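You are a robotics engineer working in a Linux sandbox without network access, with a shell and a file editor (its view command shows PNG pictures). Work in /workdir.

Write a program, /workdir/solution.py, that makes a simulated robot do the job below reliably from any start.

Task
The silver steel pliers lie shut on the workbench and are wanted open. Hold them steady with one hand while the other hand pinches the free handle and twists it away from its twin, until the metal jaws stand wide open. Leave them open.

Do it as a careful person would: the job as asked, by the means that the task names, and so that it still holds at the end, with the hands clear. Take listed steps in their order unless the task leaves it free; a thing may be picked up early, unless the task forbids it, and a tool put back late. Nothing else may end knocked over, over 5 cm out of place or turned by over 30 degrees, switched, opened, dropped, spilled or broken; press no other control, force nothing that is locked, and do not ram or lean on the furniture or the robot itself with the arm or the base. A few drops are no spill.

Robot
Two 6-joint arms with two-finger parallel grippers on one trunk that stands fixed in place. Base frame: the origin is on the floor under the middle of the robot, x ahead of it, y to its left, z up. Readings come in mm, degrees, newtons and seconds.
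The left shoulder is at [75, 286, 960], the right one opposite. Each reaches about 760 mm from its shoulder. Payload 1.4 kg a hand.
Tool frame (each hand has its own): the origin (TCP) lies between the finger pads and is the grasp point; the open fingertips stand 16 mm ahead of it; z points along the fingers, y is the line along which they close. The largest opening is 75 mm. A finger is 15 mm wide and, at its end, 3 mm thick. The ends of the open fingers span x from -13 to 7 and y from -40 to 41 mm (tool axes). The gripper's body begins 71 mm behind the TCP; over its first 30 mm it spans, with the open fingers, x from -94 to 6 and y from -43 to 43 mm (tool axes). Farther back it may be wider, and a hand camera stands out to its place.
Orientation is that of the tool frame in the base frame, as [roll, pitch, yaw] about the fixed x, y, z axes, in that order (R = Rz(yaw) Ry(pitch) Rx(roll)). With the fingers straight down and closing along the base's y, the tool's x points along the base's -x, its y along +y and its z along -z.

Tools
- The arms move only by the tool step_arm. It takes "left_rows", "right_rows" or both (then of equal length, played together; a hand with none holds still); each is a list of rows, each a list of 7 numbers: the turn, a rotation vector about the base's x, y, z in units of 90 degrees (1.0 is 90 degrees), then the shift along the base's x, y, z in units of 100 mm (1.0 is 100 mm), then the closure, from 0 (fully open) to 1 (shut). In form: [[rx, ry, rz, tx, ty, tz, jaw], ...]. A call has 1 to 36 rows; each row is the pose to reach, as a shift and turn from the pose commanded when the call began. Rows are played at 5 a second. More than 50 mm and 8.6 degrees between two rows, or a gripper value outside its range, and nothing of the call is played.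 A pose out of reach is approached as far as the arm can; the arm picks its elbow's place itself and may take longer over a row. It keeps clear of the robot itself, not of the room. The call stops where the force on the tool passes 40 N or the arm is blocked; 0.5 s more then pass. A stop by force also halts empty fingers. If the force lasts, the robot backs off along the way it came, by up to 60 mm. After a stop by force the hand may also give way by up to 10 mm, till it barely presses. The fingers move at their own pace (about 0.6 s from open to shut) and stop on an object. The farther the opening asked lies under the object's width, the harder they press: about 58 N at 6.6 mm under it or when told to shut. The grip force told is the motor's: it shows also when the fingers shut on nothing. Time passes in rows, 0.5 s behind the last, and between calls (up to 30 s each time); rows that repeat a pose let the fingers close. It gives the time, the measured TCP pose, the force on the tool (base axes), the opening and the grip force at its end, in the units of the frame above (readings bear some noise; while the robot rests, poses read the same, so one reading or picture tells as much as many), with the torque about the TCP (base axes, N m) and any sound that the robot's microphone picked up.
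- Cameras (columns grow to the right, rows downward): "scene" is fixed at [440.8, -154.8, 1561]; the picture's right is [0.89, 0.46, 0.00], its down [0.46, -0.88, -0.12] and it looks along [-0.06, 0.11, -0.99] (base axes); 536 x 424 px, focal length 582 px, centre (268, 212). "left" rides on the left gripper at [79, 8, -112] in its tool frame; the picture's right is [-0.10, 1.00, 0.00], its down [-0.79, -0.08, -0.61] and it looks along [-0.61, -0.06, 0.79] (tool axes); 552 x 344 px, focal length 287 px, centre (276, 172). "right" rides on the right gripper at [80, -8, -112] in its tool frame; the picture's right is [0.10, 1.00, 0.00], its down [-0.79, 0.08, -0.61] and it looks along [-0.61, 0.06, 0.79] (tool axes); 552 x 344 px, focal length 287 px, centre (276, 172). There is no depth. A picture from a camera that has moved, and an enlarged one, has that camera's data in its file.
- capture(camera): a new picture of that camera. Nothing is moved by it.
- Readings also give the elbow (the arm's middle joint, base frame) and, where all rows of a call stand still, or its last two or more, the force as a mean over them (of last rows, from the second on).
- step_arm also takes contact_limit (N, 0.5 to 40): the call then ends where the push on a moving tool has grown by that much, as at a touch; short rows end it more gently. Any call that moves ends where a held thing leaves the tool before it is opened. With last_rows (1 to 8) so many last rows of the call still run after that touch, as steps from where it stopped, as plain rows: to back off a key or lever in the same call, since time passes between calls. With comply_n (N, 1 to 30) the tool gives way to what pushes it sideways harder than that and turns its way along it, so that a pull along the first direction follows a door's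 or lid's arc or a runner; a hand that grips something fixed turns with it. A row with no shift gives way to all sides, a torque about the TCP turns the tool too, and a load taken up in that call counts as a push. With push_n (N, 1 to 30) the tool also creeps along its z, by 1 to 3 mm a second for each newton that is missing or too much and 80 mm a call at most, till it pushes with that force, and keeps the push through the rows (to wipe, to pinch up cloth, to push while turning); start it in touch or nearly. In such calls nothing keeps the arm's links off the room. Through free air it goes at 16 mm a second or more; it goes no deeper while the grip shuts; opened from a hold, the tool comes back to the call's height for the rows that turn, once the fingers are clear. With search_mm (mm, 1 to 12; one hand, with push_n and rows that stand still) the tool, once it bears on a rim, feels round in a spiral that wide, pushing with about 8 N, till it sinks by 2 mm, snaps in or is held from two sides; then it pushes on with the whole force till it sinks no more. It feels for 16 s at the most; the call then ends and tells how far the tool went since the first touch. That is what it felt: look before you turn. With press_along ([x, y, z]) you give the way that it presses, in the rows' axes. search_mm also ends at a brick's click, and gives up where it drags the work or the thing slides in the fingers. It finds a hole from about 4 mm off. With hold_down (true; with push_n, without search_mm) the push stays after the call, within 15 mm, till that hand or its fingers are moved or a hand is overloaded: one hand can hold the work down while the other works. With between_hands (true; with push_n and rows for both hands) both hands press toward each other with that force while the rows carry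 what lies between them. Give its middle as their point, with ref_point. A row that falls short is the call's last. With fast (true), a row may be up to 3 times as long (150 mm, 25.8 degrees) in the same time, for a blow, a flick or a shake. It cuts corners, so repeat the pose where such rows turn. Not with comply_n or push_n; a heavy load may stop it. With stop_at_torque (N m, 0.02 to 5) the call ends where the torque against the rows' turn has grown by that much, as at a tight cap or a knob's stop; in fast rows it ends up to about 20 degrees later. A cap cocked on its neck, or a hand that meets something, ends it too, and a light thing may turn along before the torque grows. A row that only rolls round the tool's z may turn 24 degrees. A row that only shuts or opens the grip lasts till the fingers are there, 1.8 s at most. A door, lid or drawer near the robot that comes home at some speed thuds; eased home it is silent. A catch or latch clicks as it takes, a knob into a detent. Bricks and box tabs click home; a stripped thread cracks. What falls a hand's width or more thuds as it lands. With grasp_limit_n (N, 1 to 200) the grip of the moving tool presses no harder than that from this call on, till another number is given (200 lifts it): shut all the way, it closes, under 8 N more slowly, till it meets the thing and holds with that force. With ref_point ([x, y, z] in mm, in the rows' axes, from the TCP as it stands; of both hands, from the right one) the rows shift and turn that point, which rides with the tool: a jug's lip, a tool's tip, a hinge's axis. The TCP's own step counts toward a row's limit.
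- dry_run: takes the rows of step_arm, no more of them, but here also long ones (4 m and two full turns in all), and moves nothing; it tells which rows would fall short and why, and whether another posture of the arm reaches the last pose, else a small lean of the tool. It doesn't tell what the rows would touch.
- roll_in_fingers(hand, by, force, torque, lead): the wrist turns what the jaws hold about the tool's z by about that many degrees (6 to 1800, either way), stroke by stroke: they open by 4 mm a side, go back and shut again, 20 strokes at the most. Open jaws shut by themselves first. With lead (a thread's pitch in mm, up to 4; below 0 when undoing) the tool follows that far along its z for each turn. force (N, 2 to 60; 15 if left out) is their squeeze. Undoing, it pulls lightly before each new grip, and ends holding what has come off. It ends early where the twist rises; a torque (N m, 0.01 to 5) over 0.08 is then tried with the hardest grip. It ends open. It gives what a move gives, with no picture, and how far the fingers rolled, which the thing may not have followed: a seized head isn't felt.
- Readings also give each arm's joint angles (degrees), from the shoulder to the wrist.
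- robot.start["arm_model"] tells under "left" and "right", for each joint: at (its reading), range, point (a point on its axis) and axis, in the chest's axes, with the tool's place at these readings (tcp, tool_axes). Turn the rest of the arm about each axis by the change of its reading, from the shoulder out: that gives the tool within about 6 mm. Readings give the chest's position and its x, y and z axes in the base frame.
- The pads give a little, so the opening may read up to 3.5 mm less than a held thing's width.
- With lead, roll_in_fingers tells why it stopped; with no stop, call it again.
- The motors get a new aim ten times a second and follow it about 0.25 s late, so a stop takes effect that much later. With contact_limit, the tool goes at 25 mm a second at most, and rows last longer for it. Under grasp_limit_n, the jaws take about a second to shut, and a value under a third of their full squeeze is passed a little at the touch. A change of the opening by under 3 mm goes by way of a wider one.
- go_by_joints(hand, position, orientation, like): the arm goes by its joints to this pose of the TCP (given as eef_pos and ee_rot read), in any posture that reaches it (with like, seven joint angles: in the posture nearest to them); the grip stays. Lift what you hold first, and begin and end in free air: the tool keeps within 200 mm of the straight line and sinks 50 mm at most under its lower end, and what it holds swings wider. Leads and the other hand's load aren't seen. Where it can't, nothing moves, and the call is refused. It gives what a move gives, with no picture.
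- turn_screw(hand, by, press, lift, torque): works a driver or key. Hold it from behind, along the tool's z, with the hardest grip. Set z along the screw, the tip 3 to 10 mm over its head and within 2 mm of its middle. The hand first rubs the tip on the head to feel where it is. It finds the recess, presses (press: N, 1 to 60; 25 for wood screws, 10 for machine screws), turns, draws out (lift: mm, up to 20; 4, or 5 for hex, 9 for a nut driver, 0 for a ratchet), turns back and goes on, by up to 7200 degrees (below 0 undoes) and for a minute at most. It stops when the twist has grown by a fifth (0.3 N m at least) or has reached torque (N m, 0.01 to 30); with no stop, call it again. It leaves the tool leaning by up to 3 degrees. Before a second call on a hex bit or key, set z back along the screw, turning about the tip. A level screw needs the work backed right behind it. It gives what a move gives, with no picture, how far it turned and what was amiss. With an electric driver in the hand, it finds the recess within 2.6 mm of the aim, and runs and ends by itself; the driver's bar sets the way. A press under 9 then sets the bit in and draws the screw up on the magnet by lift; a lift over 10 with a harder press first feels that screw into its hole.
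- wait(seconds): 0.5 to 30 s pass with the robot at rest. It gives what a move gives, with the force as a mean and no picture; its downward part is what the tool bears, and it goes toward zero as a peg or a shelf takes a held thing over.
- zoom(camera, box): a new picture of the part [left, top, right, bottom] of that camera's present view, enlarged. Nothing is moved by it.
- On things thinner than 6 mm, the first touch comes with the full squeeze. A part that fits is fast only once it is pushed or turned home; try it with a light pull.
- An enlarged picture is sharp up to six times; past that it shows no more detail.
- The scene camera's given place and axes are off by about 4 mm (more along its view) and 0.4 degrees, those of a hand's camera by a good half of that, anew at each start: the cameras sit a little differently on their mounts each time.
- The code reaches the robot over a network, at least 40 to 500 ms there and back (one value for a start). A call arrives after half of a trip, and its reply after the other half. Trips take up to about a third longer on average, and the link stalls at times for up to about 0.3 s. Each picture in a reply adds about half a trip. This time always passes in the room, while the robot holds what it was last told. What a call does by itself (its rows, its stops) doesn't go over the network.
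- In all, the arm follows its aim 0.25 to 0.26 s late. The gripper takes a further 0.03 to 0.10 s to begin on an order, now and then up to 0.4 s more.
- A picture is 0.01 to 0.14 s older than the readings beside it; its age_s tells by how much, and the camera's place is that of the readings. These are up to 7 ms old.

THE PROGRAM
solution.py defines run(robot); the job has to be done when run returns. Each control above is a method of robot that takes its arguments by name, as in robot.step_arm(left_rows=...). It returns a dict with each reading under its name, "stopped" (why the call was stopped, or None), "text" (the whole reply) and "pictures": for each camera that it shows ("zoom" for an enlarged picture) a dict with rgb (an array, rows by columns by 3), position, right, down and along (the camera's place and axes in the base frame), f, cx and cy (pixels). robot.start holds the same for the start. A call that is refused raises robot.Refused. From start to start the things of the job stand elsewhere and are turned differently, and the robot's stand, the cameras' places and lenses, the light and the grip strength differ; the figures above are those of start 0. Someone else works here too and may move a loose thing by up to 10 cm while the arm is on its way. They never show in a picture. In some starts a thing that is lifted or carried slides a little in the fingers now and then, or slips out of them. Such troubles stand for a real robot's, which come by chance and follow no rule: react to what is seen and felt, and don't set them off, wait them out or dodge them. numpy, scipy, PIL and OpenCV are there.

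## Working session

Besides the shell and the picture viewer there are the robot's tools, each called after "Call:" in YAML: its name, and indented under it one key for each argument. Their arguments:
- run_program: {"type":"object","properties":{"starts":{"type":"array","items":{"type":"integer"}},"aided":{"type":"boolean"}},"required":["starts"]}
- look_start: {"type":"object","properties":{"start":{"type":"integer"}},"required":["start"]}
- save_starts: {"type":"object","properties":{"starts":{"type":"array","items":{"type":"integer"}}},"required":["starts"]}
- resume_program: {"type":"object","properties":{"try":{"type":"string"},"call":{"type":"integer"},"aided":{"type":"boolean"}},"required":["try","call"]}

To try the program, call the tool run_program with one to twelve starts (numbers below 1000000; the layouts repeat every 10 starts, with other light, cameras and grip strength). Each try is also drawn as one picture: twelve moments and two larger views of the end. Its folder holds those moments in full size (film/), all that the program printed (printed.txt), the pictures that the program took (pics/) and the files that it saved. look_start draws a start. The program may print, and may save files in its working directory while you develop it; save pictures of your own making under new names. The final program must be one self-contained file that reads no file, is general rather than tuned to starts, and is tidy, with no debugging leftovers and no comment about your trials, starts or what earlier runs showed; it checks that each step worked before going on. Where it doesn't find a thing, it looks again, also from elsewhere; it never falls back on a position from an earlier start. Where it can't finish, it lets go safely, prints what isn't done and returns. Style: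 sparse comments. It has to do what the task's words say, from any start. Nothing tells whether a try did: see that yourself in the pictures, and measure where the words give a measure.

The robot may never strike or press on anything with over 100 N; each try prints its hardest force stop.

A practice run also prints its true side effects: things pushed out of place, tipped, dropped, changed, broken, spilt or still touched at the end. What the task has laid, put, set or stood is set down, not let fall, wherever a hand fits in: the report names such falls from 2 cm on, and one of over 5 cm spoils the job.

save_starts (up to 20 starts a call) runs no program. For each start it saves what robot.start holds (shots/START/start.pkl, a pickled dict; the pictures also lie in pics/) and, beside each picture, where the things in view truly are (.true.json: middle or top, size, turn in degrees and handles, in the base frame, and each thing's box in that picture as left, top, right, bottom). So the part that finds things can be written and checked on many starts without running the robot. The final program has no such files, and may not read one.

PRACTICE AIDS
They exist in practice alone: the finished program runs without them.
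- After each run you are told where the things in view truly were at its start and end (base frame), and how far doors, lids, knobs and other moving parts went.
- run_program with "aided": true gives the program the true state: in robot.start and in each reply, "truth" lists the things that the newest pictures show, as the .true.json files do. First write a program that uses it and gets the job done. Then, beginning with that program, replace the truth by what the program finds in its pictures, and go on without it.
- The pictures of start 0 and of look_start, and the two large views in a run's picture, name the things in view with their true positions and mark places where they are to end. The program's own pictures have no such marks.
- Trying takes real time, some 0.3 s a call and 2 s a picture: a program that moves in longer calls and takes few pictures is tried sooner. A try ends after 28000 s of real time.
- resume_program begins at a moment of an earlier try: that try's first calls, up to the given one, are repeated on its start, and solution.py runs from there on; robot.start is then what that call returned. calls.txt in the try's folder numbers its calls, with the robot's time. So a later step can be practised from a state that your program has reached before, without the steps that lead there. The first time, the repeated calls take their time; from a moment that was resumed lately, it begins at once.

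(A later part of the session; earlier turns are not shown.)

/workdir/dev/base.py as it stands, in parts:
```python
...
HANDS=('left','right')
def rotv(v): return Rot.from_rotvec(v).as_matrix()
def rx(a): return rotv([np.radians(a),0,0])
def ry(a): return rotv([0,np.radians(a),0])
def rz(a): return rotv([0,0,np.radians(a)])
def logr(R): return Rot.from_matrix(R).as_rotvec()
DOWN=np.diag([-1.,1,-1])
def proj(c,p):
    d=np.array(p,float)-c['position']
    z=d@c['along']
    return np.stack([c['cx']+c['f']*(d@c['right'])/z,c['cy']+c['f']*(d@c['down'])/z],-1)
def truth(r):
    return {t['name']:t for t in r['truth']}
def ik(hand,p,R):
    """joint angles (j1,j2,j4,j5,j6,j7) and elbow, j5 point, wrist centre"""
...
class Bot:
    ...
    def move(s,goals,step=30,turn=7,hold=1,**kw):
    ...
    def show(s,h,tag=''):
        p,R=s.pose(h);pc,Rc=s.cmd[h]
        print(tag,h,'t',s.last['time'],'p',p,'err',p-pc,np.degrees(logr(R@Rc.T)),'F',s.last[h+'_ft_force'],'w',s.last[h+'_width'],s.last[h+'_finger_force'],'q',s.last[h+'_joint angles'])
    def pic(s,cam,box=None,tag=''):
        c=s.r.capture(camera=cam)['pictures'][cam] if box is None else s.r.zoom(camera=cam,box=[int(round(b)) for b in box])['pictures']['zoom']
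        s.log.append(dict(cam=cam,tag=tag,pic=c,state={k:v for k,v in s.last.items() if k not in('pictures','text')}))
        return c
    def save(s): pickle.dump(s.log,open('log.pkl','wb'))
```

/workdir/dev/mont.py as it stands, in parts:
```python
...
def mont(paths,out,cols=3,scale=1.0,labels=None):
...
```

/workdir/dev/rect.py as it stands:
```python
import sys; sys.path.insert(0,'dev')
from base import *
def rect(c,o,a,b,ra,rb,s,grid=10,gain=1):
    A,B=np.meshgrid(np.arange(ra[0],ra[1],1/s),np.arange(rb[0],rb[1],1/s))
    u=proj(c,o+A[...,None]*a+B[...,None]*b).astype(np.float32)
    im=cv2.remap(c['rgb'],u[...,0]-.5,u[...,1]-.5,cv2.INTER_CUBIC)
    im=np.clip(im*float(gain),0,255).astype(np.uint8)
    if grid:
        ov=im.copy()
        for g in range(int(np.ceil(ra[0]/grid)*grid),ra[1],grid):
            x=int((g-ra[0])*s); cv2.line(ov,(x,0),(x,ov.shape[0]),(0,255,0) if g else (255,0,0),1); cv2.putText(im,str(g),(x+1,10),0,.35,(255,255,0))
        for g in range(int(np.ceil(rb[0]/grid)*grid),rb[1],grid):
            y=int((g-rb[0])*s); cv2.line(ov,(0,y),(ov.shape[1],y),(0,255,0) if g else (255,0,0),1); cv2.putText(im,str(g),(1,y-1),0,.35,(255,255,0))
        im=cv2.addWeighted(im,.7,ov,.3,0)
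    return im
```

```bash
cd /workdir; cat >> dev/base.py <<'E'
def fk(hand,q):
    s=1 if hand=='left' else -1
    A=rz(-s*q[0]); B=A@ry(q[1]); C=B@ry(q[2]-90); D=C@ry(q[3]); E=D@rz(s*(q[4]-90))
    R=E@rx(-s*q[5])@np.array([[0,0,1.],[0,1,0],[-1,0,0]])
    sh=np.array([60,300*s,960])+A@[20,0,0]; el=sh+B@[0,0,264]; j5=el+C@[245,0,60]; W=j5+D@[74,0,0]
    return W+R@[44,0,166.3],R
def travel(b,h,p,R,j=None,lift=0):
    q0=ik(h,*b.cmd[h])[0]; q1=ik(h,p,R)[0]
    n=int(np.abs(q1-q0).max()/4)+2
    while True:
        path=[fk(h,q0+(q1-q0)*a) for a in np.linspace(0,1,n+1)]
        if all(np.linalg.norm(a[0]-c[0])<35 and np.degrees(np.linalg.norm(logr(a[1]@c[1].T)))<8 for a,c in zip(path,path[1:])): break
        n+=2
    zlow=min(path[0][0][2],p[2])
    path=[(np.r_[a[:2],max(a[2],zlow)],c) for a,c in path[1:-1]]+[(p,R)]*3
    if j is not None: b.jaw[h]=j
    for i in range(0,len(path),36):
        p0,R0=b.cmd[h]; seg=path[i:i+36]
        b.last=b.r.step_arm(**{h+'_rows':[[*map(float,logr(c@R0.T)/(np.pi/2)),*map(float,(a-p0)/100),float(np.clip(b.jaw[h],0,1))] for a,c in seg]})
        b.cmd[h]=seg[-1]
        if b.last['stopped']: print('STOP',b.last['stopped']); break
CU=np.array([-98,-77,-57,-38.]);CV={1:np.array([10.2,13.3,14.4,10.6]),-1:-np.array([10.9,15.1,16,13.])}
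def grip(side,u,flip,th,ph,ps,w):
    v=np.interp(u,CU,CV[side]); t=np.degrees(np.arctan2(np.interp(u+6,CU,CV[side])-np.interp(u-6,CU,CV[side]),12))
    R=rz(t+ps+180*flip)@rx(ph)@DOWN@ry(th)
    tips=np.array([(x,y,16) for x in(-5,5.5) for y in(-w/2-3,w/2+3)])@R.T
    c=R@np.array([-3 if th>0 else 3 if th<0 else 0,0,14.])
    return np.array([u-c[0],v-c[1],-tips[:,2].min()]),R
def margin(hand,p,R):
    q,L=ik(hand,p,R)
    return np.min([(507-L)/2,86-np.abs(q[...,3]),86-np.abs(q[...,4]-90),116-np.abs(q[...,5])],0)
def true_pose(r):
    T=truth(r); pv=np.array(T['pliers handle']['pivot'],float); pv[2]=720
    return pv,rz(T['steel pliers']['yaw']+143.2)
PARK={h:(np.array([250,330*s,1000.]),DOWN) for h,s in (('left',1),('right',-1))}
E
python3 - <<'E'
import sys; sys.path.insert(0,'dev')
from base import *
for h in HANDS:
    print(ik(h,*fk(h,[10,20,80,30,120,40])))
E
cat > dev/e3.py <<'E'
import itertools
def run(robot):
    b=Bot(robot); sc=robot.start['pictures']['scene']
    t,Rw=true_pose(robot.start); cen=t+Rw@[-35,0,8]
    b.move({h:(*PARK[h],None) for h in HANDS})
    b.pic('scene',tag='scene')
    u=proj(sc,cen); b.pic('scene',[u[0]-70,u[1]-55,u[0]+70,u[1]+55],'scenez')
    rng=np.random.default_rng(int(t[0]))
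    for h in HANDS:
        C=[]
        for a in itertools.product((-60,),(0,1),range(-35,26,10),(-30,-20,-10,0,10,20,30),(0,)):
            p,R=grip(-1,*a,20); p=t+Rw@p+[0,0,40];R=Rw@R
            m=margin(h,p,R)
            if m>0: C.append((abs(a[3])+rng.uniform(0,12),a,p,R))
        C.sort(key=lambda c:c[0])
        for k,(_,a,p,R) in enumerate(C[:1]):
            travel(b,h,p-R[:,2]*70,R,0); b.show(h,str(a))
            b.pic(h,tag='far')
            b.move({h:(p,R,1-22/75)},hold=4); b.show(h)
            c=b.pic(h,tag='near')
            b.log[-1]['truth']=b.r.capture(camera='scene')['truth'] if 0 else None
            b.pic(h,[146,70,406,232],'nearz')
            b.move({h:(p-R[:,2]*70,R,0)})
            travel(b,h,*PARK[h])
    b.save()
E
cat dev/base.py dev/e3.py > solution.py
```

```text
(array([ 10.,  20.,  80.,  30., 120.,  40.]), np.float64(432.4151221666754))
(array([ 10.,  20.,  80.,  30., 120.,  40.]), np.float64(432.4151221666754))
```

Call:
run_program:
  starts: [10,11,12,13,14,15,16,17,18,19]
  aided: true

```text
start 10: the program ran to its end; ended at 28 s after 17 calls; force stops 0; side effects: none; picture: runs/006_start10/film.png
truly, at the start (base frame, mm): steel pliers middle [516.0, -96.0, 724.0], turned -81.0 degrees; pliers handle middle [509.0, -85.0, 725.0], turned to 0.0 degrees (shut 0.0, open 36.0); extension cord middle [482.0, 282.0, 673.0]; three-way socket block middle [686.0, 124.0, 730.0], turned -171.0 degrees; orange tester screwdriver middle [680.0, 1.0, 726.0], turned -12.0 degrees
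truly, at the end (base frame, mm): steel pliers middle [516.0, -96.0, 724.0], turned -81.0 degrees; pliers handle middle [509.0, -85.0, 725.0], turned to 0.0 degrees (shut 0.0, open 36.0); extension cord middle [482.0, 282.0, 673.0]
truly, parts that move: pliers handle turns from 0 (shut) to 36 (open) degrees: 0 at the start, 0 to 0 on the way, 0 at the end; right box flap turns from 0 (shut) to 212 (open) degrees: 212 at the start, 212 to 212 on the way, 212 at the end
(-60, 1, -25, 20, 0) left t 7.8 p [505.3 -78.1 845.5] err [0.6 2.1 5.6] [-0.  -0.4  0.6] F [-1.6, -0.3, 0.2] w 75.1 0.1 q [38.6, 56.2, 0.0, 55.8, 43.2, 69.7, -78.3]
 left t 10.0 p [ 509.1 -113.6  785.3] err [-1.2  2.8  5. ] [ 0.2  0.5 -0.2] F [-5.6, 5.0, 1.5] w 22.0 0.1 q [41.1, 70.1, 0.0, 42.2, 43.1, 70.0, -76.5]
(-60, 0, -15, 0, 0) right t 20.4 p [ 503.5 -141.6  847.7] err [-0.9 -3.4  3.2] [-0.3 -0.2 -0.6] F [-5.6, -2.9, 0.0] w 75.1 0.0 q [19.7, 45.7, 0.0, 70.0, 53.0, 80.3, -41.2]
 right t 22.5 p [ 512.9 -124.3  781.1] err [ 0.2 -2.2  4.2] [ 0.1 -0.3  0. ] F [-4.6, -1.3, 1.9] w 22.0 0.1 q [21.2, 54.0, 0.0, 70.6, 43.7, 80.2, -40.4]

start 11: the program ran to its end; ended at 16 s after 10 calls; force stops 0; side effects: none; picture: runs/006_start11/film.png
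truly, at the start (base frame, mm): steel pliers middle [630.0, 94.0, 724.0], turned 157.0 degrees; pliers handle middle [642.0, 94.0, 725.0], turned to 0.0 degrees (shut 0.0, open 36.0); extension cord middle [582.0, 282.0, 673.0]; black screwdriver middle [716.0, 470.0, 814.0], turned 95.0 degrees; insulating tape roll middle [764.0, 421.0, 814.0], turned -70.0 degrees; glass cup middle [816.0, 389.0, 839.0], turned -90.0 degrees; plug cover middle [783.0, 220.0, 731.0], turned 48.0 degrees; lead plug middle [783.0, 220.0, 724.0], turned 48.0 degrees; three-way socket block middle [786.0, 124.0, 730.0], turned -171.0 degrees
truly, at the end (base frame, mm): steel pliers middle [630.0, 94.0, 724.0], turned 157.0 degrees; pliers handle middle [642.0, 94.0, 725.0], turned to 0.0 degrees (shut 0.0, open 36.0)
truly, parts that move: pliers handle turns from 0 (shut) to 36 (open) degrees: 0 at the start, 0 to 0 on the way, 0 at the end
(-60, 0, -35, 0, 0) left t 7.2 p [583.2 152.7 836.1] err [-2.7  3.4  2.5] [0.2 0.4 0.6] F [-6.2, 1.4, 1.4] w 74.9 0.1 q [11.1, 51.6, 0.0, 65.7, 38.0, 65.0, -42.1]
 left t 9.4 p [604.6 116.9 780.1] err [-1.7  2.2  3.8] [ 0.1  0.2 -0.3] F [-6.2, 2.2, 1.0] w 21.6 0.1 q [14.4, 63.7, 0.0, 55.8, 34.5, 65.9, -39.8]

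start 12: the program ran to its end; ended at 16 s after 10 calls; force stops 0; side effects: none; picture: runs/006_start12/film.png
truly, at the start (base frame, mm): steel pliers middle [552.0, -163.0, 724.0], turned 93.0 degrees; pliers handle middle [557.0, -174.0, 725.0], turned to 0.0 degrees (shut 0.0, open 36.0); extension cord middle [482.0, 232.0, 673.0]
truly, at the end (base frame, mm): steel pliers middle [552.0, -163.0, 724.0], turned 93.0 degrees; pliers handle middle [557.0, -174.0, 725.0], turned to 0.0 degrees (shut 0.0, open 36.0); extension cord middle [482.0, 232.0, 673.0]; black screwdriver middle [616.0, 420.0, 814.0], turned 95.0 degrees
truly, parts that move: pliers handle turns from 0 (shut) to 36 (open) degrees: 0 at the start, 0 to 0 on the way, 0 at the end
(-60, 1, -15, 0, 0) right t 7.8 p [ 545.7 -157.3  847.4] err [-1.1 -4.3  2.9] [-0.2 -0.2 -0.6] F [-4.1, -1.5, 1.0] w 75.1 0.1 q [16.4, 55.7, 0.0, 51.9, 60.5, 80.7, -38.6]
 right t 9.8 p [ 556.9 -141.2  779.8] err [ 0.1 -3.3  2.9] [ 0.1 -0.2  0. ] F [-6.7, -2.9, -0.3] w 21.6 0.1 q [17.7, 64.4, 0.0, 50.7, 53.0, 80.6, -38.0]

start 13: the program ran to its end; ended at 32 s after 17 calls; force stops 0; side effects: none; picture: runs/006_start13/film.png
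truly, at the start (base frame, mm): steel pliers middle [523.0, 71.0, 724.0], turned 77.0 degrees; pliers handle middle [525.0, 59.0, 725.0], turned to 0.0 degrees (shut 0.0, open 36.0); extension cord middle [532.0, 282.0, 673.0]
truly, at the end (base frame, mm): steel pliers middle [523.0, 71.0, 724.0], turned 77.0 degrees; pliers handle middle [525.0, 59.0, 725.0], turned to 0.0 degrees (shut 0.0, open 36.0); extension cord middle [532.0, 282.0, 673.0]
truly, parts that move: pliers handle turns from 0 (shut) to 36 (open) degrees: 0 at the start, 0 to 0 on the way, 0 at the end
(-60, 0, 5, 0, 0) left t 9.2 p [528.8  92.2 850.4] err [-2.5  1.2  4.3] [-0.1  0.2  0.5] F [-5.6, 3.6, 0.4] w 75.0 0.1 q [30.0, 55.7, 0.0, 53.2, 69.6, 94.5, -109.0]
 left t 11.3 p [536.6  93.1 783.4] err [ 0.7 -1.9  7. ] [-0.5 -0.4  0.1] F [0.2, 0.0, 1.4] w 22.0 0.0 q [29.5, 60.7, 0.0, 59.2, 57.9, 94.5, -109.9]
(-60, 1, -35, 0, 0) right t 23.8 p [496.5  63.1 835.4] err [-3.3 -1.   1.8] [-0.1  0.1  0.2] F [-4.6, -3.6, 0.4] w 75.0 0.0 q [39.6, 50.6, 0.0, 69.2, 25.3, 89.4, -0.9]
 right t 25.9 p [529.7  91.7 781. ] err [-0.7  1.5  4.7] [ 0.3 -0.3  0.1] F [-4.9, -4.8, 1.0] w 22.0 0.0 q [39.7, 67.1, 0.0, 50.5, 27.0, 89.5, -0.7]

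start 14: the program ran to its end; ended at 30 s after 17 calls; force stops 0; side effects: none; picture: runs/006_start14/film.png
truly, at the start (base frame, mm): steel pliers middle [540.0, -80.0, 724.0], turned -107.0 degrees; pliers handle middle [538.0, -68.0, 725.0], turned to 0.0 degrees (shut 0.0, open 36.0); extension cord middle [532.0, 282.0, 673.0]; three-way socket block middle [737.0, 123.0, 730.0], turned -171.0 degrees; plug cover middle [733.0, 220.0, 731.0], turned 48.0 degrees; lead plug middle [733.0, 220.0, 724.0], turned 48.0 degrees; orange tester screwdriver middle [730.0, 1.0, 726.0], turned -12.0 degrees; white plug middle [772.0, -21.0, 740.0], turned 161.0 degrees
truly, at the end (base frame, mm): steel pliers middle [540.0, -80.0, 724.0], turned -107.0 degrees; pliers handle middle [538.0, -68.0, 725.0], turned to 0.0 degrees (shut 0.0, open 36.0); extension cord middle [532.0, 282.0, 673.0]
truly, parts that move: pliers handle turns from 0 (shut) to 36 (open) degrees: 0 at the start, 0 to 0 on the way, 0 at the end; right box flap turns from 0 (shut) to 212 (open) degrees: 212 at the start, 212 to 212 on the way, 212 at the end
(-60, 1, 5, 20, 0) left t 8.5 p [506.2 -80.9 847.9] err [0.8 0.8 2.5] [-0.3  0.2  0.3] F [-4.1, 4.4, -0.7] w 74.9 0.1 q [45.3, 58.4, 0.0, 52.0, 49.1, 92.0, -97.2]
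 left t 10.5 p [525.2 -96.8 784.3] err [0.7 0.5 4.5] [-0.5 -0.1  0.4] F [-6.4, 5.0, 0.3] w 22.1 0.1 q [45.1, 71.2, 0.0, 41.5, 46.3, 92.0, -97.4]
(-60, 0, -15, 0, 0) right t 22.0 p [ 509.3 -114.9  849.2] err [-1.5 -1.4  4.7] [-0.  -0.3 -0.4] F [-2.4, -1.6, 0.6] w 74.9 0.1 q [22.4, 48.3, 0.0, 65.2, 51.7, 86.7, -13.3]
 right t 24.0 p [ 525.1 -105.1  781.8] err [-0.3 -2.4  4.9] [-0.1 -0.1 -0.1] F [-4.5, -2.0, 0.8] w 22.1 0.1 q [22.7, 58.0, 0.0, 63.0, 44.4, 86.6, -13.3]

start 15: the program ran to its end; ended at 16 s after 10 calls; force stops 0; side effects: none; picture: runs/006_start15/film.png
truly, at the start (base frame, mm): steel pliers middle [580.0, -168.0, 724.0], turned -149.0 degrees; pliers handle middle [587.0, -158.0, 725.0], turned to 0.0 degrees (shut 0.0, open 36.0); extension cord middle [532.0, 232.0, 673.0]; orange tester screwdriver middle [730.0, -49.0, 726.0], turned -12.0 degrees; three-way socket block middle [736.0, 74.0, 730.0], turned -171.0 degrees
truly, at the end (base frame, mm): steel pliers middle [580.0, -168.0, 724.0], turned -149.0 degrees; pliers handle middle [587.0, -158.0, 725.0], turned to 0.0 degrees (shut 0.0, open 36.0); extension cord middle [532.0, 232.0, 673.0]
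truly, parts that move: pliers handle turns from 0 (shut) to 36 (open) degrees: 0 at the start, 0 to 0 on the way, 0 at the end; right box flap turns from 0 (shut) to 212 (open) degrees: 212 at the start, 212 to 212 on the way, 212 at the end
(-60, 0, -15, 0, 0) right t 7.7 p [ 531.6 -176.2  847.1] err [-4.3 -2.3  2.6] [0.1 0.3 0.3] F [-11.4, -3.4, -0.1] w 75.1 0.1 q [14.7, 49.6, 0.0, 63.2, 53.3, 94.9, 19.2]
 right t 9.9 p [ 551.3 -175.9  780.9] err [-2.7 -0.2  4. ] [-0.   0.  -0.1] F [-5.8, -1.3, 1.6] w 21.8 0.0 q [14.2, 59.0, 0.0, 61.3, 45.7, 95.0, 19.2]

start 16: the program ran to its end; ended at 34 s after 17 calls; force stops 0; side effects: none; picture: runs/006_start16/film.png
truly, at the start (base frame, mm): steel pliers middle [473.0, -10.0, 724.0], turned -71.0 degrees; pliers handle middle [465.0, -1.0, 725.0], turned to 0.0 degrees (shut 0.0, open 36.0); extension cord middle [482.0, 232.0, 673.0]; plug cover middle [683.0, 170.0, 731.0], turned 48.0 degrees; lead plug middle [683.0, 170.0, 724.0], turned 48.0 degrees; three-way socket block middle [687.0, 73.0, 730.0], turned -171.0 degrees
truly, at the end (base frame, mm): steel pliers middle [473.0, -10.0, 724.0], turned -71.0 degrees; pliers handle middle [465.0, -1.0, 725.0], turned to 0.0 degrees (shut 0.0, open 36.0); extension cord middle [482.0, 232.0, 673.0]
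truly, parts that move: pliers handle turns from 0 (shut) to 36 (open) degrees: 0 at the start, 0 to 0 on the way, 0 at the end; right box flap turns from 0 (shut) to 212 (open) degrees: 212 at the start, 212 to 212 on the way, 212 at the end
(-60, 0, 5, 0, 0) left t 9.9 p [476.8 -29.8 851.2] err [0.7 2.  5.1] [ 0.1 -0.7 -0.3] F [-7.0, 5.6, -0.7] w 75.0 0.0 q [32.4, 64.6, 0.0, 36.1, 77.6, 85.6, 104.7]
 left t 12.4 p [476.4 -37.3 785.3] err [2.2 0.4 8.9] [-0.3 -0.9 -0. ] F [-1.0, 1.7, 1.0] w 22.1 0.0 q [33.1, 67.1, 0.0, 46.2, 64.4, 85.5, 105.6]
(-60, 0, -15, 0, 0) right t 25.6 p [467.9 -56.3 848.7] err [-1.2 -2.3  4.2] [-0.4 -0.2 -0.7] F [-4.2, -3.5, -0.3] w 75.0 0.1 q [31.0, 46.8, 0.0, 67.8, 54.0, 80.6, -40.0]
 right t 27.9 p [473.3 -39.9 779.6] err [-1.2 -3.2  2.7] [-0.2 -0.  -0.1] F [-4.7, -4.0, 1.2] w 22.1 0.0 q [32.2, 55.1, 0.0, 68.8, 44.6, 80.5, -39.4]

start 17: the program ran to its end; ended at 32 s after 17 calls; force stops 0; side effects: none; picture: runs/006_start17/film.png
truly, at the start (base frame, mm): steel pliers middle [522.0, 47.0, 724.0], turned 100.0 degrees; pliers handle middle [528.0, 36.0, 725.0], turned to 0.0 degrees (shut 0.0, open 36.0); extension cord middle [532.0, 332.0, 673.0]
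truly, at the end (base frame, mm): steel pliers middle [522.0, 47.0, 724.0], turned 100.0 degrees; pliers handle middle [528.0, 36.0, 725.0], turned to 0.0 degrees (shut 0.0, open 36.0); extension cord middle [532.0, 332.0, 673.0]
truly, parts that move: pliers handle turns from 0 (shut) to 36 (open) degrees: 0 at the start, 0 to 0 on the way, 0 at the end; right box flap turns from 0 (shut) to 212 (open) degrees: 212 at the start, 212 to 212 on the way, 212 at the end; left box flap turns from 0 (shut) to 204 (open) degrees: 204 at the start, 204 to 204 on the way, 204 at the end
(-60, 0, -15, 0, 0) left t 8.8 p [564.1  80.9 849.5] err [31.8 -8.7  5. ] [-3.  -7.4  0.6] F [-10.7, 4.1, -3.1] w 75.0 0.1 q [23.5, 69.8, 0.0, 24.4, 78.5, 75.3, -92.4]
 left t 11.1 p [527.3  74.5 777.7] err [3.1 1.1 0.8] [ 0.1 -0.4 -0.1] F [7.1, -2.4, -0.8] w 22.0 0.1 q [25.8, 69.5, 0.0, 40.8, 69.6, 75.3, -90.8]
(-60, 1, -35, 0, 0) right t 23.3 p [499.9  29.  835.3] err [-3.6 -2.8  1.7] [-0.3  0.3 -0.4] F [-5.2, -4.2, 0.0] w 75.0 0.0 q [33.8, 48.7, 0.0, 72.0, 28.3, 73.8, -24.8]
 right t 25.6 p [518.6  64.9 779.9] err [-2.8 -2.8  3.6] [-0.1  0.5  0.3] F [-4.9, -4.5, 1.1] w 22.0 0.2 q [35.7, 62.9, 0.0, 58.2, 27.6, 74.1, -23.4]

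start 18: the program ran to its end; ended at 34 s after 17 calls; force stops 0; side effects: none; picture: runs/006_start18/film.png
truly, at the start (base frame, mm): steel pliers middle [493.0, 167.0, 724.0], turned 0.0 degrees; pliers handle middle [482.0, 163.0, 725.0], turned to 0.0 degrees (shut 0.0, open 36.0); extension cord middle [482.0, 332.0, 673.0]; black screwdriver middle [616.0, 520.0, 814.0], turned 95.0 degrees; insulating tape roll middle [664.0, 471.0, 814.0], turned -70.0 degrees; glass cup middle [716.0, 439.0, 839.0], turned -90.0 degrees; plug cover middle [683.0, 270.0, 731.0], turned 48.0 degrees; lead plug middle [683.0, 270.0, 724.0], turned 48.0 degrees
truly, at the end (base frame, mm): steel pliers middle [493.0, 167.0, 724.0], turned 0.0 degrees; pliers handle middle [482.0, 163.0, 725.0], turned to 0.0 degrees (shut 0.0, open 36.0); extension cord middle [482.0, 332.0, 673.0]
truly, parts that move: pliers handle turns from 0 (shut) to 36 (open) degrees: 0 at the start, 0 to 0 on the way, 0 at the end; right box flap turns from 0 (shut) to 212 (open) degrees: 212 at the start, 212 to 212 on the way, 212 at the end
(-60, 1, -15, 0, 0) left t 7.5 p [500.6 175.8 847. ] err [-2.8  3.8  2.5] [0.3 0.2 0.5] F [-5.5, 1.0, 0.5] w 75.0 0.1 q [15.8, 42.0, 0.0, 76.7, 47.4, 85.0, -19.6]
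 left t 10.1 p [515.3 165.8 780. ] err [-2.7  4.6  3.1] [ 0.2  0.2 -0. ] F [-4.7, 1.4, 1.4] w 21.6 0.1 q [16.4, 51.4, 0.0, 75.9, 38.9, 85.0, -19.4]
(-60, 0, -5, -30, 0) right t 22.4 p [495.6 121.2 842.9] err [-1.5 -3.2  1.8] [-0.3  0.2 -0.6] F [-4.5, -5.0, 0.7] w 75.0 0.0 q [45.8, 55.3, 0.0, 61.0, 34.8, 81.5, -96.3]
 right t 24.9 p [511.9 155.7 786.4] err [-1.  -0.4  5.7] [ 0.5 -0.6  0.2] F [-5.7, -5.6, 1.3] w 22.4 0.1 q [47.0, 70.2, 0.0, 45.9, 33.9, 81.7, -96.0]

start 19: the program ran to its end; ended at 16 s after 10 calls; force stops 0; side effects: none; picture: runs/006_start19/film.png
truly, at the start (base frame, mm): steel pliers middle [615.0, -120.0, 724.0], turned -115.0 degrees; pliers handle middle [616.0, -108.0, 725.0], turned to 0.0 degrees (shut 0.0, open 36.0)
truly, at the end (base frame, mm): steel pliers middle [615.0, -120.0, 724.0], turned -115.0 degrees; pliers handle middle [616.0, -108.0, 725.0], turned to 0.0 degrees (shut 0.0, open 36.0)
truly, parts that move: pliers handle turns from 0 (shut) to 36 (open) degrees: 0 at the start, 0 to 0 on the way, 0 at the end
(-60, 0, -25, 0, 0) right t 7.5 p [ 568.3 -159.8  844.9] err [-1.5 -3.8  4.6] [-0.1  0.3 -0.5] F [-6.0, -2.6, -0.5] w 75.0 0.1 q [14.7, 49.5, 0.0, 65.5, 40.8, 84.5, -12.1]
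 right t 9.7 p [ 597.4 -144.6  783.4] err [ 1.6 -2.7  6.6] [ 0.  -0.2  0. ] F [-7.3, -2.3, 1.2] w 22.0 0.0 q [15.4, 62.4, 0.0, 55.6, 37.3, 84.5, -12.0]
```

```bash
cd /workdir; python3 - <<'E'
import sys,glob; sys.path.insert(0,'dev')
from rect import *; from mont import mont
ims=[];lab=[]
for f in sorted(glob.glob('runs/006_*/log.pkl')):
    for l in pickle.load(open(f,'rb')):
        if l['tag']=='near': ims.append(l['pic']['rgb']);lab.append(f[9:16]+l['cam'])
mont(ims,'dev/m.png',4,.85,lab)
E
```

```text
(no output)
```

View /workdir/dev/m.png

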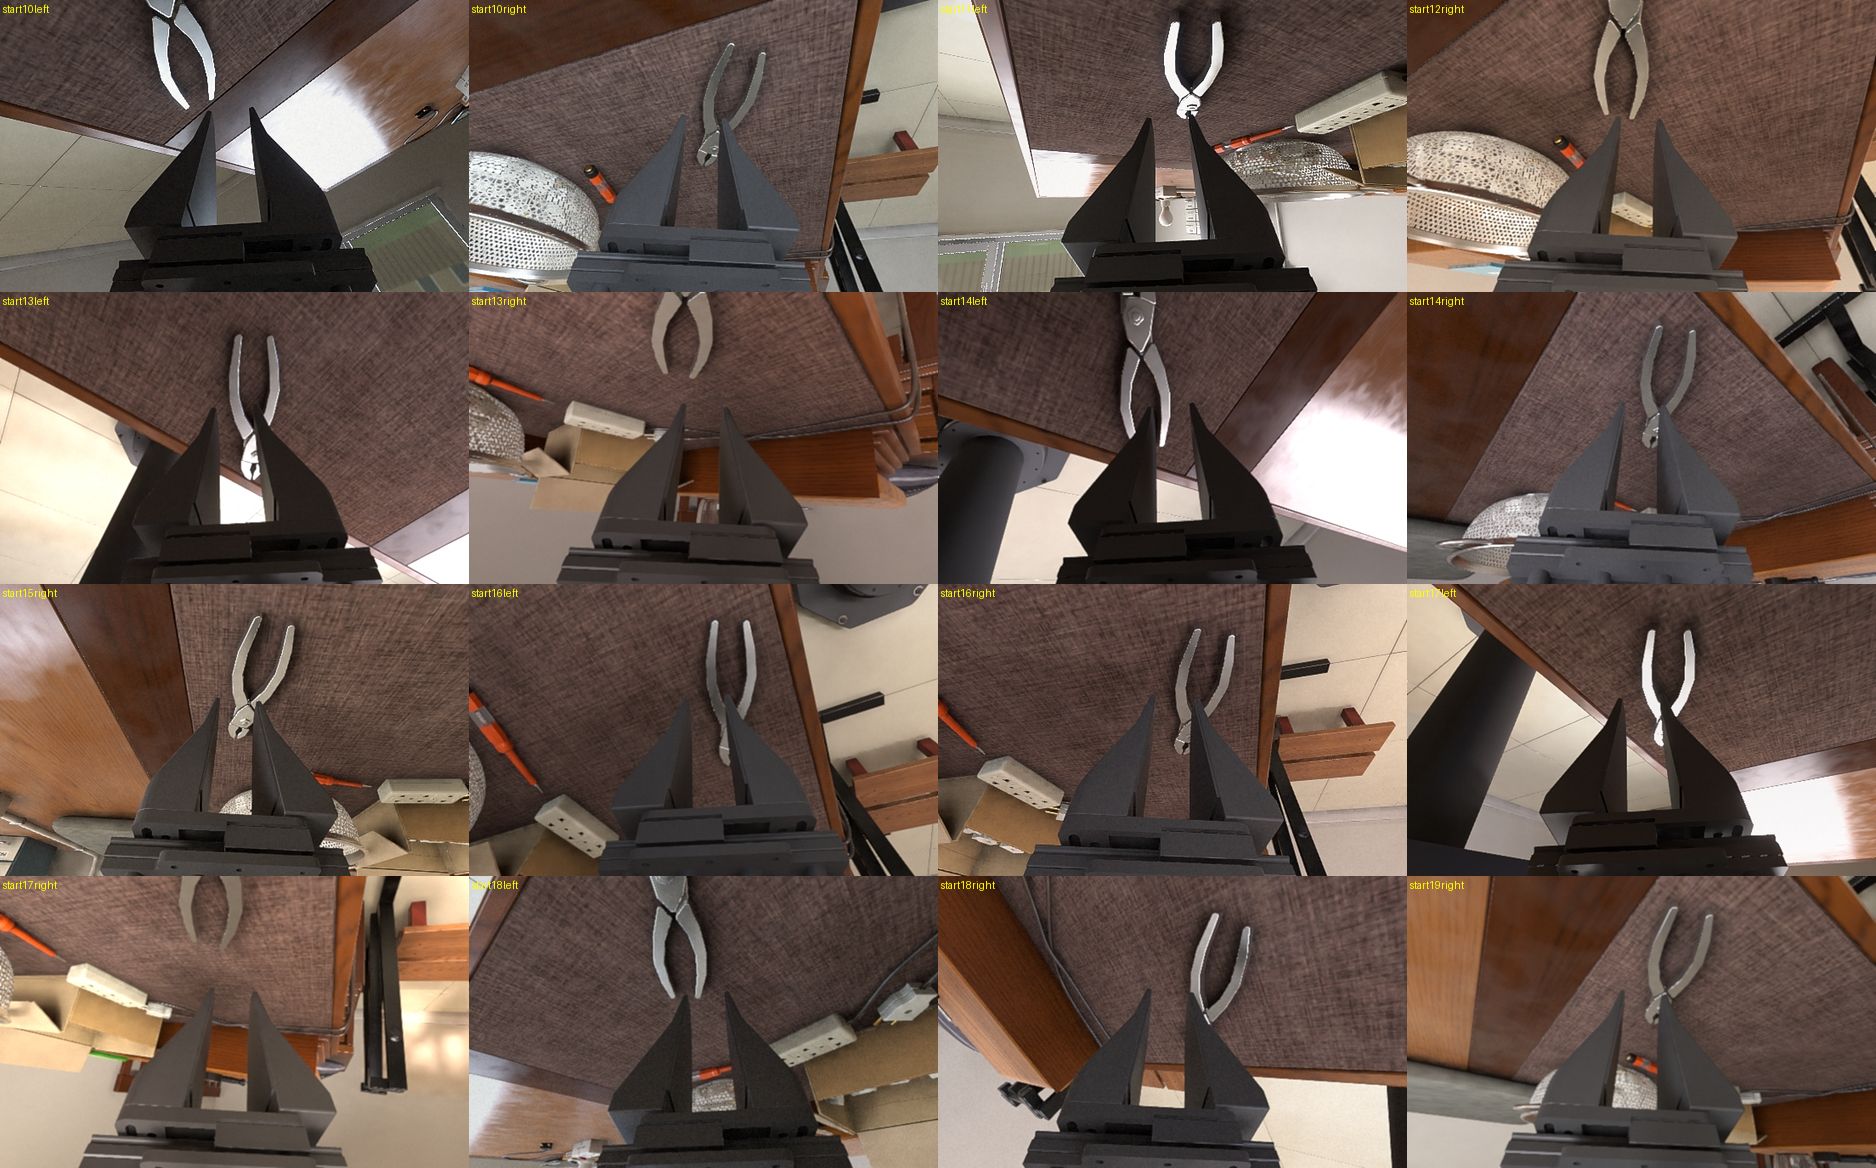

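```bash
cd /workdir; cat > dev/vis.py <<'E'
TOP = 8.0
SHAPE = {
    'fixed': ([(-99.9, -10.5), (-98.5, -8.7), (-74.2, -12.3), (-55.2, -12.5), (-38.8, -9.0), (-26.5, -3.0)],
              [(-18.6, -11.2), (-34.4, -16.4), (-52.8, -19.6), (-73.3, -18.7), (-98.5, -13.0), (-99.9, -10.5)],
              [(10.6, 6.1), (21.3, 3.9), (28.8, -2.0)], [(27.4, -3.3), (20.4, -2.3), (15.7, 0.2), (10.5, 0.1)]),
    'free': ([(-26.9, 0.5), (-41.8, 7.7), (-59.5, 11.2), (-77.5, 10.4), (-95.9, 8.3), (-98.1, 10.7), (-96.7, 12.2),
              (-79.9, 16.1), (-59.9, 17.9), (-36.6, 13.5), (-19.2, 7.2)], [(-18.0, 2.0), (-13.2, 6.2), (-0.7, 7.5)],
             [(9.0, -4.4), (16.6, -6.3), (23.5, -4.7)], [(28.6, -6.4), (24.6, -10.3), (15.5, -13.4), (5.3, -13.0), (-5, -10.3)])}


def edge_points():
    rows = []
    for half, lines in SHAPE.items():
        for line in lines:
            for a, b in zip(np.array(line), np.array(line[1:])):
                length = np.linalg.norm(b - a)
                n = max(2, round(length / 2))
                t = (b - a) / length
                rows += [[*(a + (b - a) * (i + .5) / n), t[1], -t[0], half == 'free'] for i in range(n)]
    return np.array(rows)


EDGE = edge_points()


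def outline(angle):
    """Edge points and inward normals of the pliers' top faces, in their own frame."""
    p = np.c_[EDGE[:, :2], np.full(len(EDGE), TOP)]
    n = np.c_[EDGE[:, 2:4], np.zeros(len(EDGE))]
    free = EDGE[:, 4] > 0
    turn = rz(-angle).T
    p[free], n[free] = p[free] @ turn, n[free] @ turn
    return p, n


def steel(rgb, blur=0.8):
    """High where the picture is grey and bright, low on the reddish bench."""
    lin = np.log(cv2.GaussianBlur(rgb.astype(np.float32), (0, 0), blur) + 10)
    return lin[..., 1] - 0.8 * lin[..., 0]


def sample(image, uv):
    uv = (uv - 0.5).astype(np.float32)
    return cv2.remap(image, uv[..., 0], uv[..., 1], cv2.INTER_LINEAR, borderMode=cv2.BORDER_CONSTANT, borderValue=np.nan)


def search(pic, feat, pose, span, yaws, angles, cell=1.2, keep=3):
    """Best placings of the outline in the plane of pose, within span of it."""
    t, R = pose
    reach = int(106 / cell)
    half = int(span / cell)
    g = np.arange(-half - reach, half + reach + 1) * cell
    U, V = np.meshgrid(g, g)
    world = t + np.stack([U, V, np.full_like(U, TOP)], -1) @ R.T
    top = sample(feat, proj(pic, world))
    top[(world - pic['position']) @ pic['along'] < 20] = np.nan
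    gx, gy = (np.nan_to_num(cv2.Sobel(top, cv2.CV_32F, *d) / (8 * cell)) for d in ((1, 0), (0, 1)))
    size = np.hypot(gx, gy) + 0.02
    bins = 24
    maps = []
    for a in np.arange(bins) * 2 * np.pi / bins:
        m = np.maximum(gx * np.cos(a) + gy * np.sin(a), 0) / size
        maps.append(cv2.GaussianBlur(cv2.dilate((m * m).astype(np.float32), np.ones((3, 3))), (0, 0), 0.8))
    found = []
    side = 2 * half + 1
    for angle in angles:
        p0, n0 = outline(angle)
        for yaw in yaws:
            p, n = p0[::2] @ rz(yaw).T, n0[::2] @ rz(yaw).T
            cells = np.round(p[:, :2] / cell).astype(int) + reach
            kinds = np.round(np.arctan2(n[:, 1], n[:, 0]) * bins / (2 * np.pi)).astype(int) % bins
            score = np.zeros((side, side), np.float32)
            for (i, j), k in zip(cells, kinds):
                score += maps[k][j:j + side, i:i + side]
            j, i = np.unravel_index(score.argmax(), score.shape)
            found.append((score[j, i] / len(p), (i - half) * cell, (j - half) * cell, yaw, angle))
    best = []
    for f in sorted(found, reverse=True):
        if len(best) < keep and all(np.hypot(f[1] - b[1], f[2] - b[2]) > 8 or abs(f[3] - b[3]) > 12 or abs(f[4] - b[4]) > 8 for b in best):
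            best.append(f)
    return [((t + R @ [u, v, 0], R @ rz(yaw)), angle, s) for s, u, v, yaw, angle in best]


def refine(pic, feat, pose, angle, sigma):
    """Fits pose and opening to the picture's edges; sigma is how far each of the seven may stray."""
    t0, R0 = pose
    mid = np.array([-45, 0, TOP])

    def placed(x):
        R = R0 @ rotv(np.radians(x[3:6]))
        return t0 + R0 @ (mid + x[:3]) - R @ mid, R

    def pixels(x, inset=0.0):
        t, R = placed(x)
        p, n = outline(angle + x[6])
        return proj(pic, t + (p + inset * n) @ R.T)

    x = np.zeros(7)
    sigma = np.array(sigma, float)
    for reach in (3.0, 2.5, 2.0, 1.5, 1.2, 1.0, 1.0):
        uv = pixels(x)
        t, R = placed(x)
        p, n = outline(angle + x[6])
        along = proj(pic, t + (p + np.cross(n, [0, 0, 1.])) @ R.T) - uv
        normal = np.c_[along[:, 1], -along[:, 0]] / np.linalg.norm(along, axis=1)[:, None]
        scale = ((pixels(x, 1.0) - uv) * normal).sum(1)
        normal *= np.sign(scale)[:, None]
        px = np.maximum(np.abs(scale), 1.5)
        s = np.arange(-reach - 0.8, reach + 0.81, 0.1)
        prof = sample(feat, uv[:, None] + normal[:, None] * (px[:, None] * s)[..., None])
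        step = np.diff(np.cumsum(prof, 1)[:, 8:] - np.cumsum(prof, 1)[:, :-8], axis=1)
        step = (np.cumsum(step, 1)[:, 7:] - np.c_[np.zeros(len(step)), np.cumsum(step, 1)[:, :-8]]) / 8
        seen = np.isfinite(step).all(1)
        step = np.nan_to_num(step)
        offsets = (np.arange(step.shape[1]) - (step.shape[1] - 1) / 2) * 0.1 + 0.05
        k = (step * (1 - 0.3 * (offsets / reach) ** 2)).argmax(1)
        height = step[np.arange(len(k)), k]
        err = offsets[k] * px
        J = np.stack([((pixels(x + 0.1 * e) - uv) * normal).sum(1) / 0.1 for e in np.eye(7)], 1)
        base = seen * np.clip((height - 0.02) / 0.05, 0, 1) / (0.5 * px) ** 2
        d = np.zeros(7)
        for _ in range(5):
            w = base / (1 + ((err - J @ d) / (0.25 * reach * px)) ** 2) ** 2
            H = J.T @ (J * w[:, None]) + np.diag(sigma ** -2.0)
            d = np.linalg.solve(H, J.T @ (w * err) - x / sigma ** 2)
        x += d
    good = seen & (height > 0.035) & (np.abs(err - J @ d) < 0.5 * px)
    return dict(pose=placed(x), angle=angle + x[6], good=good, seen=seen, std=np.sqrt(np.diag(np.linalg.inv(H))),
                res=(err - J @ d) / px, height=height)
E
cat > dev/t_vis.py <<'E'
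import sys,glob,json; sys.path.insert(0,'dev')
from rect import *; from mont import mont
exec(open('dev/vis.py').read())
def draw(pic,f,img=None):
    im=(pic['rgb'] if img is None else img).copy()
    t,R=f['pose'];uv=proj(pic,t+outline(f['angle'])[0]@R.T)
    for (u,v),g,s in zip(uv,f['good'],f['seen']):
        cv2.circle(im,(int((u-.5)*8),int((v-.5)*8)),8,(0,255,0) if g else (255,0,0) if s else (0,0,255),-1,cv2.LINE_AA,3)
    return im
def fimg(F): return cv2.cvtColor(np.clip((np.nan_to_num(F,nan=0)-.55)*400,0,255).astype(np.uint8),cv2.COLOR_GRAY2RGB)
def tp(s):
    T={t['name']:t for t in json.load(open(f'shots/{s%10}/pics/000_scene.true.json'))['things']}
    pv=np.array(T['pliers handle']['pivot']);pv[2]=720
    return pv,rz(T['steel pliers']['yaw']+143.2)
if __name__=='__main__':
  ims=[];lab=[]
  for fn in sorted(glob.glob('runs/006_*/log.pkl')):
    s=int(fn.split('start')[1].split('/')[0]); T=tp(s)
    for l in pickle.load(open(fn,'rb')):
        if l['tag'] not in sys.argv[1:]: continue
        pic=l['pic'];F=steel(pic['rgb']);t0=time.time()
        if l['cam']=='scene':
            c=search(pic,F,(np.array([560,0,720.]),np.eye(3)),330,range(0,360,4),(0,),2.0) if l['tag']=='scene' else search(pic,F,T,15,range(-6,7,2),(0,))
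            sig=[5,5,.01 if l['tag']=='scene' else 30,.3,.3,5,3]
        else:
            c=search(pic,F,T,40,range(-12,13,2),(0,)); sig=[10,10,15,5,5,5,.1]
        fs=[refine(pic,F,p,a,sig) for p,a,_ in c]; f=max(fs,key=lambda f:f['good'].sum())
        print(s,l['cam'],l['tag'],np.round([x[2]*100 for x in c]),[int(g['good'].sum()) for g in fs],f['seen'].sum(),(f['pose'][0]-T[0])@T[1],np.degrees(logr(T[1].T@f['pose'][1])),round(f['angle'],1),f['std'],round(time.time()-t0,1))
        ims.append(draw(pic,f,fimg(F)));lab.append(str(s)+l['cam'])
  mont(ims,'dev/m.png',4,.85,lab)
E
python3 dev/t_vis.py scene scenez; python3 dev/t_vis.py far;  python3 dev/t_vis.py near
```

```text
10 scene scene [49. 34. 32.] [126, 103, 69] 215 [ 1.9  0.3 -0. ] [-0.   0.  -0.1] 0.2 [0.4 0.2 0.  0.3 0.3 0.2 0.2] 0.5
10 scene scenez [72.] [193] 215 [ 7.4  6.5 27. ] [-0.  -0.  -0.5] -0.9 [0.6 0.8 3.6 0.3 0.3 0.1 0.2] 0.0
11 scene scene [49. 38. 36.] [150, 144, 132] 215 [ 4.4 -6.   0. ] [ 0.  -0.   0.1] 1.7 [0.7 0.3 0.  0.3 0.3 0.4 0.4] 0.6
11 scene scenez [72.] [117] 215 [ 2.1 -8.3  6.8] [ 0. -0. -1.] -0.3 [1.3 2.  5.2 0.3 0.3 0.2 0.2] 0.0
12 scene scene [56. 41. 40.] [160, 159, 159] 215 [ 5.6 -1.2  0. ] [ 0. -0. -0.] 0.6 [0.5 0.2 0.  0.3 0.3 0.3 0.3] 0.5
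12 scene scenez [75.] [202] 215 [14.2 -8.3 21.3] [ 0.1 -0.  -1. ] -0.8 [1.3 1.1 3.9 0.3 0.3 0.2 0.2] 0.0
13 scene scene [55. 39. 38.] [191, 206, 102] 215 [-6.4 -4.5 -0. ] [0.  0.  0.6] 0.2 [0.4 0.2 0.  0.3 0.3 0.2 0.2] 0.5
13 scene scenez [74.] [204] 215 [-1.8 -6.8 13.1] [ 0. -0. -0.] -0.6 [1.2 0.5 3.6 0.3 0.3 0.1 0.2] 0.0
14 scene scene [53. 40. 38.] [188, 192, 188] 215 [-6.7 -1.5  0. ] [-0. -0.  0.] 0.1 [0.4 0.2 0.  0.3 0.3 0.3 0.3] 0.4
14 scene scenez [73.] [184] 215 [-7.1  2.9  9.7] [-0.1  0.   0. ] -0.7 [0.7 1.5 3.5 0.3 0.3 0.2 0.2] 0.0
15 scene scene [57. 45. 41.] [118, 124, 103] 215 [ 3.1 -0.6 -0. ] [-0.   0.   1.5] 2.0 [0.4 0.2 0.  0.3 0.3 0.3 0.3] 0.5
15 scene scenez [77.] [188] 215 [-4.7  2.8 14. ] [-0.  -0.  -0.1] -0.8 [1.6 1.  3.7 0.3 0.3 0.1 0.2] 0.0
16 scene scene [67. 49. 48.] [112, 105, 93] 215 [ 5.9 -0.1  0. ] [ 0.  -0.  -0.5] 0.3 [0.4 0.1 0.  0.3 0.3 0.2 0.2] 0.5
16 scene scenez [81.] [182] 215 [ 3.2 -1.7 38.7] [ 0.   0.  -1.3] -1.2 [0.5 0.1 5.7 0.3 0.3 0.1 0.2] 0.0
17 scene scene [61. 46. 43.] [115, 123, 91] 215 [2. 2. 0.] [ 0.  -0.  -0.2] 1.3 [0.4 0.1 0.  0.3 0.3 0.2 0.2] 0.5
17 scene scenez [77.] [205] 215 [-2.1  0.3 21. ] [ 0.   0.  -0.7] -0.7 [0.7 0.4 3.7 0.3 0.3 0.1 0.2] 0.0
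18 scene scene [57. 40. 40.] [117, 62, 89] 215 [ 4.  -0.5  0. ] [-0.  -0.   0.7] 1.8 [0.4 0.2 0.  0.3 0.3 0.3 0.2] 0.5
18 scene scenez [78.] [176] 215 [ 6.5 -0.  15.8] [-0.  -0.  -0.7] -1.0 [1.1 0.2 4.  0.3 0.3 0.1 0.2] 0.0
19 scene scene [50. 38. 37.] [110, 97, 121] 215 [  1.8 -11.2   0. ] [-0.  -0.  -0.8] 1.1 [0.5 0.2 0.  0.3 0.3 0.3 0.3] 0.5
19 scene scenez [73.] [171] 215 [-2.6 -4.4 20. ] [-0.  -0.  -0.8] -0.8 [1.3 1.2 4.3 0.3 0.3 0.2 0.2] 0.0
10 left far [53. 37. 36.] [101, 101, 101] 156 [11.3  6.   1.7] [-0.1 -2.7  1.3] -0.0 [1.  0.2 1.5 1.7 0.8 0.3 0.1] 0.1
10 right far [55. 39. 39.] [164, 156, 165] 215 [13.2 -1.9 11.3] [ 2.7 -3.3 -4.8] -0.0 [0.8 0.3 1.2 1.9 0.6 0.2 0.1] 0.1
11 left far [71. 43. 41.] [125, 55, 118] 211 [-7.7 -1.6  4.9] [ 0.5  2.2 -1.5] -0.0 [0.9 0.1 0.8 1.  0.3 0.2 0.1] 0.1
12 right far [52. 36. 34.] [88, 94, 98] 161 [ 5.8 -0.5 12.8] [-0.9 -6.5  0.3] -0.0 [0.8 0.1 1.6 1.7 0.8 0.4 0.1] 0.1
13 left far [69. 44. 38.] [121, 108, 40] 215 [-0.5 -0.4  9.6] [ 0.8  2.7 -0.9] -0.0 [0.3 0.1 1.1 3.1 0.8 0.2 0.1] 0.1
13 right far [45. 33. 30.] [108, 95, 111] 153 [ 8.5 -1.3  4.4] [-1.1 -3.2 -1.2] -0.0 [1.1 0.2 1.1 1.2 0.5 0.3 0.1] 0.1
14 left far [58. 43. 40.] [93, 81, 94] 173 [-2.2 -9.1 17.3] [-2.5 -2.7 -2. ] 0.0 [0.6 0.6 2.4 2.6 1.8 0.5 0.1] 0.1
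14 right far [60. 36. 35.] [156, 154, 82] 215 [ 3.5 -3.   2.6] [-0.1  0.7  1.9] -0.0 [0.7 0.1 1.1 1.8 0.5 0.1 0.1] 0.1
15 right far [69. 41. 41.] [120, 76, 53] 215 [-3.1  0.8  4.8] [ 1.3  2.8 -1.4] -0.0 [0.8 0.2 1.2 1.7 0.5 0.2 0.1] 0.1
16 left far [72. 41. 39.] [124, 78, 125] 215 [-4.1  4.6  3.6] [0.2 1.6 0.6] -0.0 [0.3 0.1 1.3 3.8 1.2 0.2 0.1] 0.1
16 right far [66. 49. 49.] [137, 140, 138] 215 [ 5.9  8.2 16.3] [-0.6 -2.   1. ] -0.0 [0.8 0.1 1.2 1.9 0.7 0.2 0.1] 0.1
17 left far [66. 46. 43.] [123, 126, 86] 215 [ 2.7 21.9 10.7] [1.4 4.8 0.2] 0.0 [0.8 0.1 1.2 1.9 0.7 0.2 0.1] 0.1
17 right far [23. 22. 19.] [90, 88, 50] 111 [20.2 -4.6 -3. ] [-2.2 -5.9 -1.3] -0.0 [1.2 0.2 1.3 1.7 1.2 0.5 0.1] 0.1
18 left far [53. 36. 35.] [88, 88, 88] 161 [10.2 -3.6 16.7] [ 1.6 -5.3 -2.1] 0.0 [0.6 0.1 1.5 1.8 1.1 0.3 0.1] 0.1
18 right far [68. 41. 41.] [127, 72, 90] 215 [-1.1 -1.7  6.6] [-3.   2.  -0.8] -0.0 [0.7 0.6 1.7 1.9 0.7 0.4 0.1] 0.1
19 right far [47. 45. 38.] [103, 132, 119] 215 [ 5.5  3.1 15.1] [-1.  -1.9 -0.5] 0.0 [1.2 0.2 1.2 1.8 0.7 0.2 0.1] 0.1
10 left near [56. 38. 37.] [126, 122, 126] 165 [8.3 1.8 1.1] [-1.2 -2.5  0.5] -0.0 [0.6 0.1 0.8 1.4 0.6 0.2 0.1] 0.1
10 right near [53. 44. 40.] [135, 137, 72] 215 [10.  -0.9  7.6] [-0.8 -2.6 -4.9] -0.0 [0.8 0.2 0.9 1.5 0.5 0.2 0.1] 0.1
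11 left near [71. 45. 41.] [134, 63, 136] 215 [-1.5 -2.9  1.4] [-0.6  1.7 -2.1] -0.0 [0.8 0.1 0.5 0.9 0.3 0.1 0.1] 0.1
12 right near [55. 41. 32.] [118, 120, 37] 166 [ 3.6  1.3 10. ] [-3.6 -4.8 -0.1] -0.0 [0.6 0.1 1.  1.3 0.7 0.3 0.1] 0.1
13 left near [67. 44. 42.] [119, 86, 72] 215 [-1.9 -0.1  6.4] [ 5.   1.1 -1.2] -0.0 [0.3 0.1 0.7 2.  0.5 0.1 0.1] 0.1
13 right near [50. 37. 31.] [122, 125, 118] 159 [ 7.1 -3.   4.7] [-4.  -3.  -1.9] -0.0 [0.7 0.1 0.7 1.1 0.5 0.3 0.1] 0.1
14 left near [58. 44. 36.] [102, 75, 67] 177 [-0.9 -8.9 15.4] [-4.4 -3.8 -2.1] -0.0 [0.4 0.3 1.3 2.2 0.9 0.3 0.1] 0.1
14 right near [57. 37. 35.] [140, 72, 86] 215 [ 5.8  1.3 -0.5] [ 1.1 -0.1  1.4] -0.0 [0.6 0.1 0.7 1.3 0.4 0.1 0.1] 0.1
15 right near [69. 44. 43.] [121, 71, 71] 215 [ 1.4 -1.9  2.2] [ 2.6  1.8 -2. ] -0.0 [0.6 0.1 0.7 1.2 0.4 0.2 0.1] 0.1
16 left near [62. 41. 40.] [104, 66, 107] 215 [-4.5  3.2  2. ] [ 3.6  1.7 -0.5] -0.0 [0.3 0.1 0.7 2.2 0.6 0.1 0.1] 0.1
16 right near [56. 52. 48.] [130, 133, 75] 215 [ 4.7  7.5 11.3] [-2.  -2.8  0.3] -0.0 [0.7 0.2 0.8 1.5 0.4 0.1 0.1] 0.1
17 left near [65. 43. 40.] [121, 119, 48] 215 [6.8 6.8 5.6] [ 3.6  1.8 -0.8] -0.0 [0.6 0.1 0.6 1.1 0.4 0.1 0.1] 0.1
17 right near [29. 27. 26.] [99, 100, 93] 138 [16.5  1.5 -3. ] [-2.8 -4.3 -1.4] -0.0 [0.8 0.1 0.9 1.4 0.8 0.4 0.1] 0.1
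18 left near [58. 38. 37.] [99, 95, 99] 169 [ 5.3 -5.4 11.7] [ 0.1 -4.9 -2.4] -0.0 [0.6 0.1 1.  1.4 0.8 0.4 0.1] 0.1
18 right near [55. 46. 40.] [93, 76, 90] 215 [ 1.5 -3.3  4.7] [-0.4  1.4  0.2] -0.0 [0.7 0.3 1.1 1.9 1.  0.4 0.1] 0.1
19 right near [45. 45. 37.] [120, 120, 105] 215 [ 6.   1.8 10.9] [ 0.1 -3.2 -0.8] -0.0 [0.8 0.2 0.7 1.2 0.4 0.1 0.1] 0.1
```

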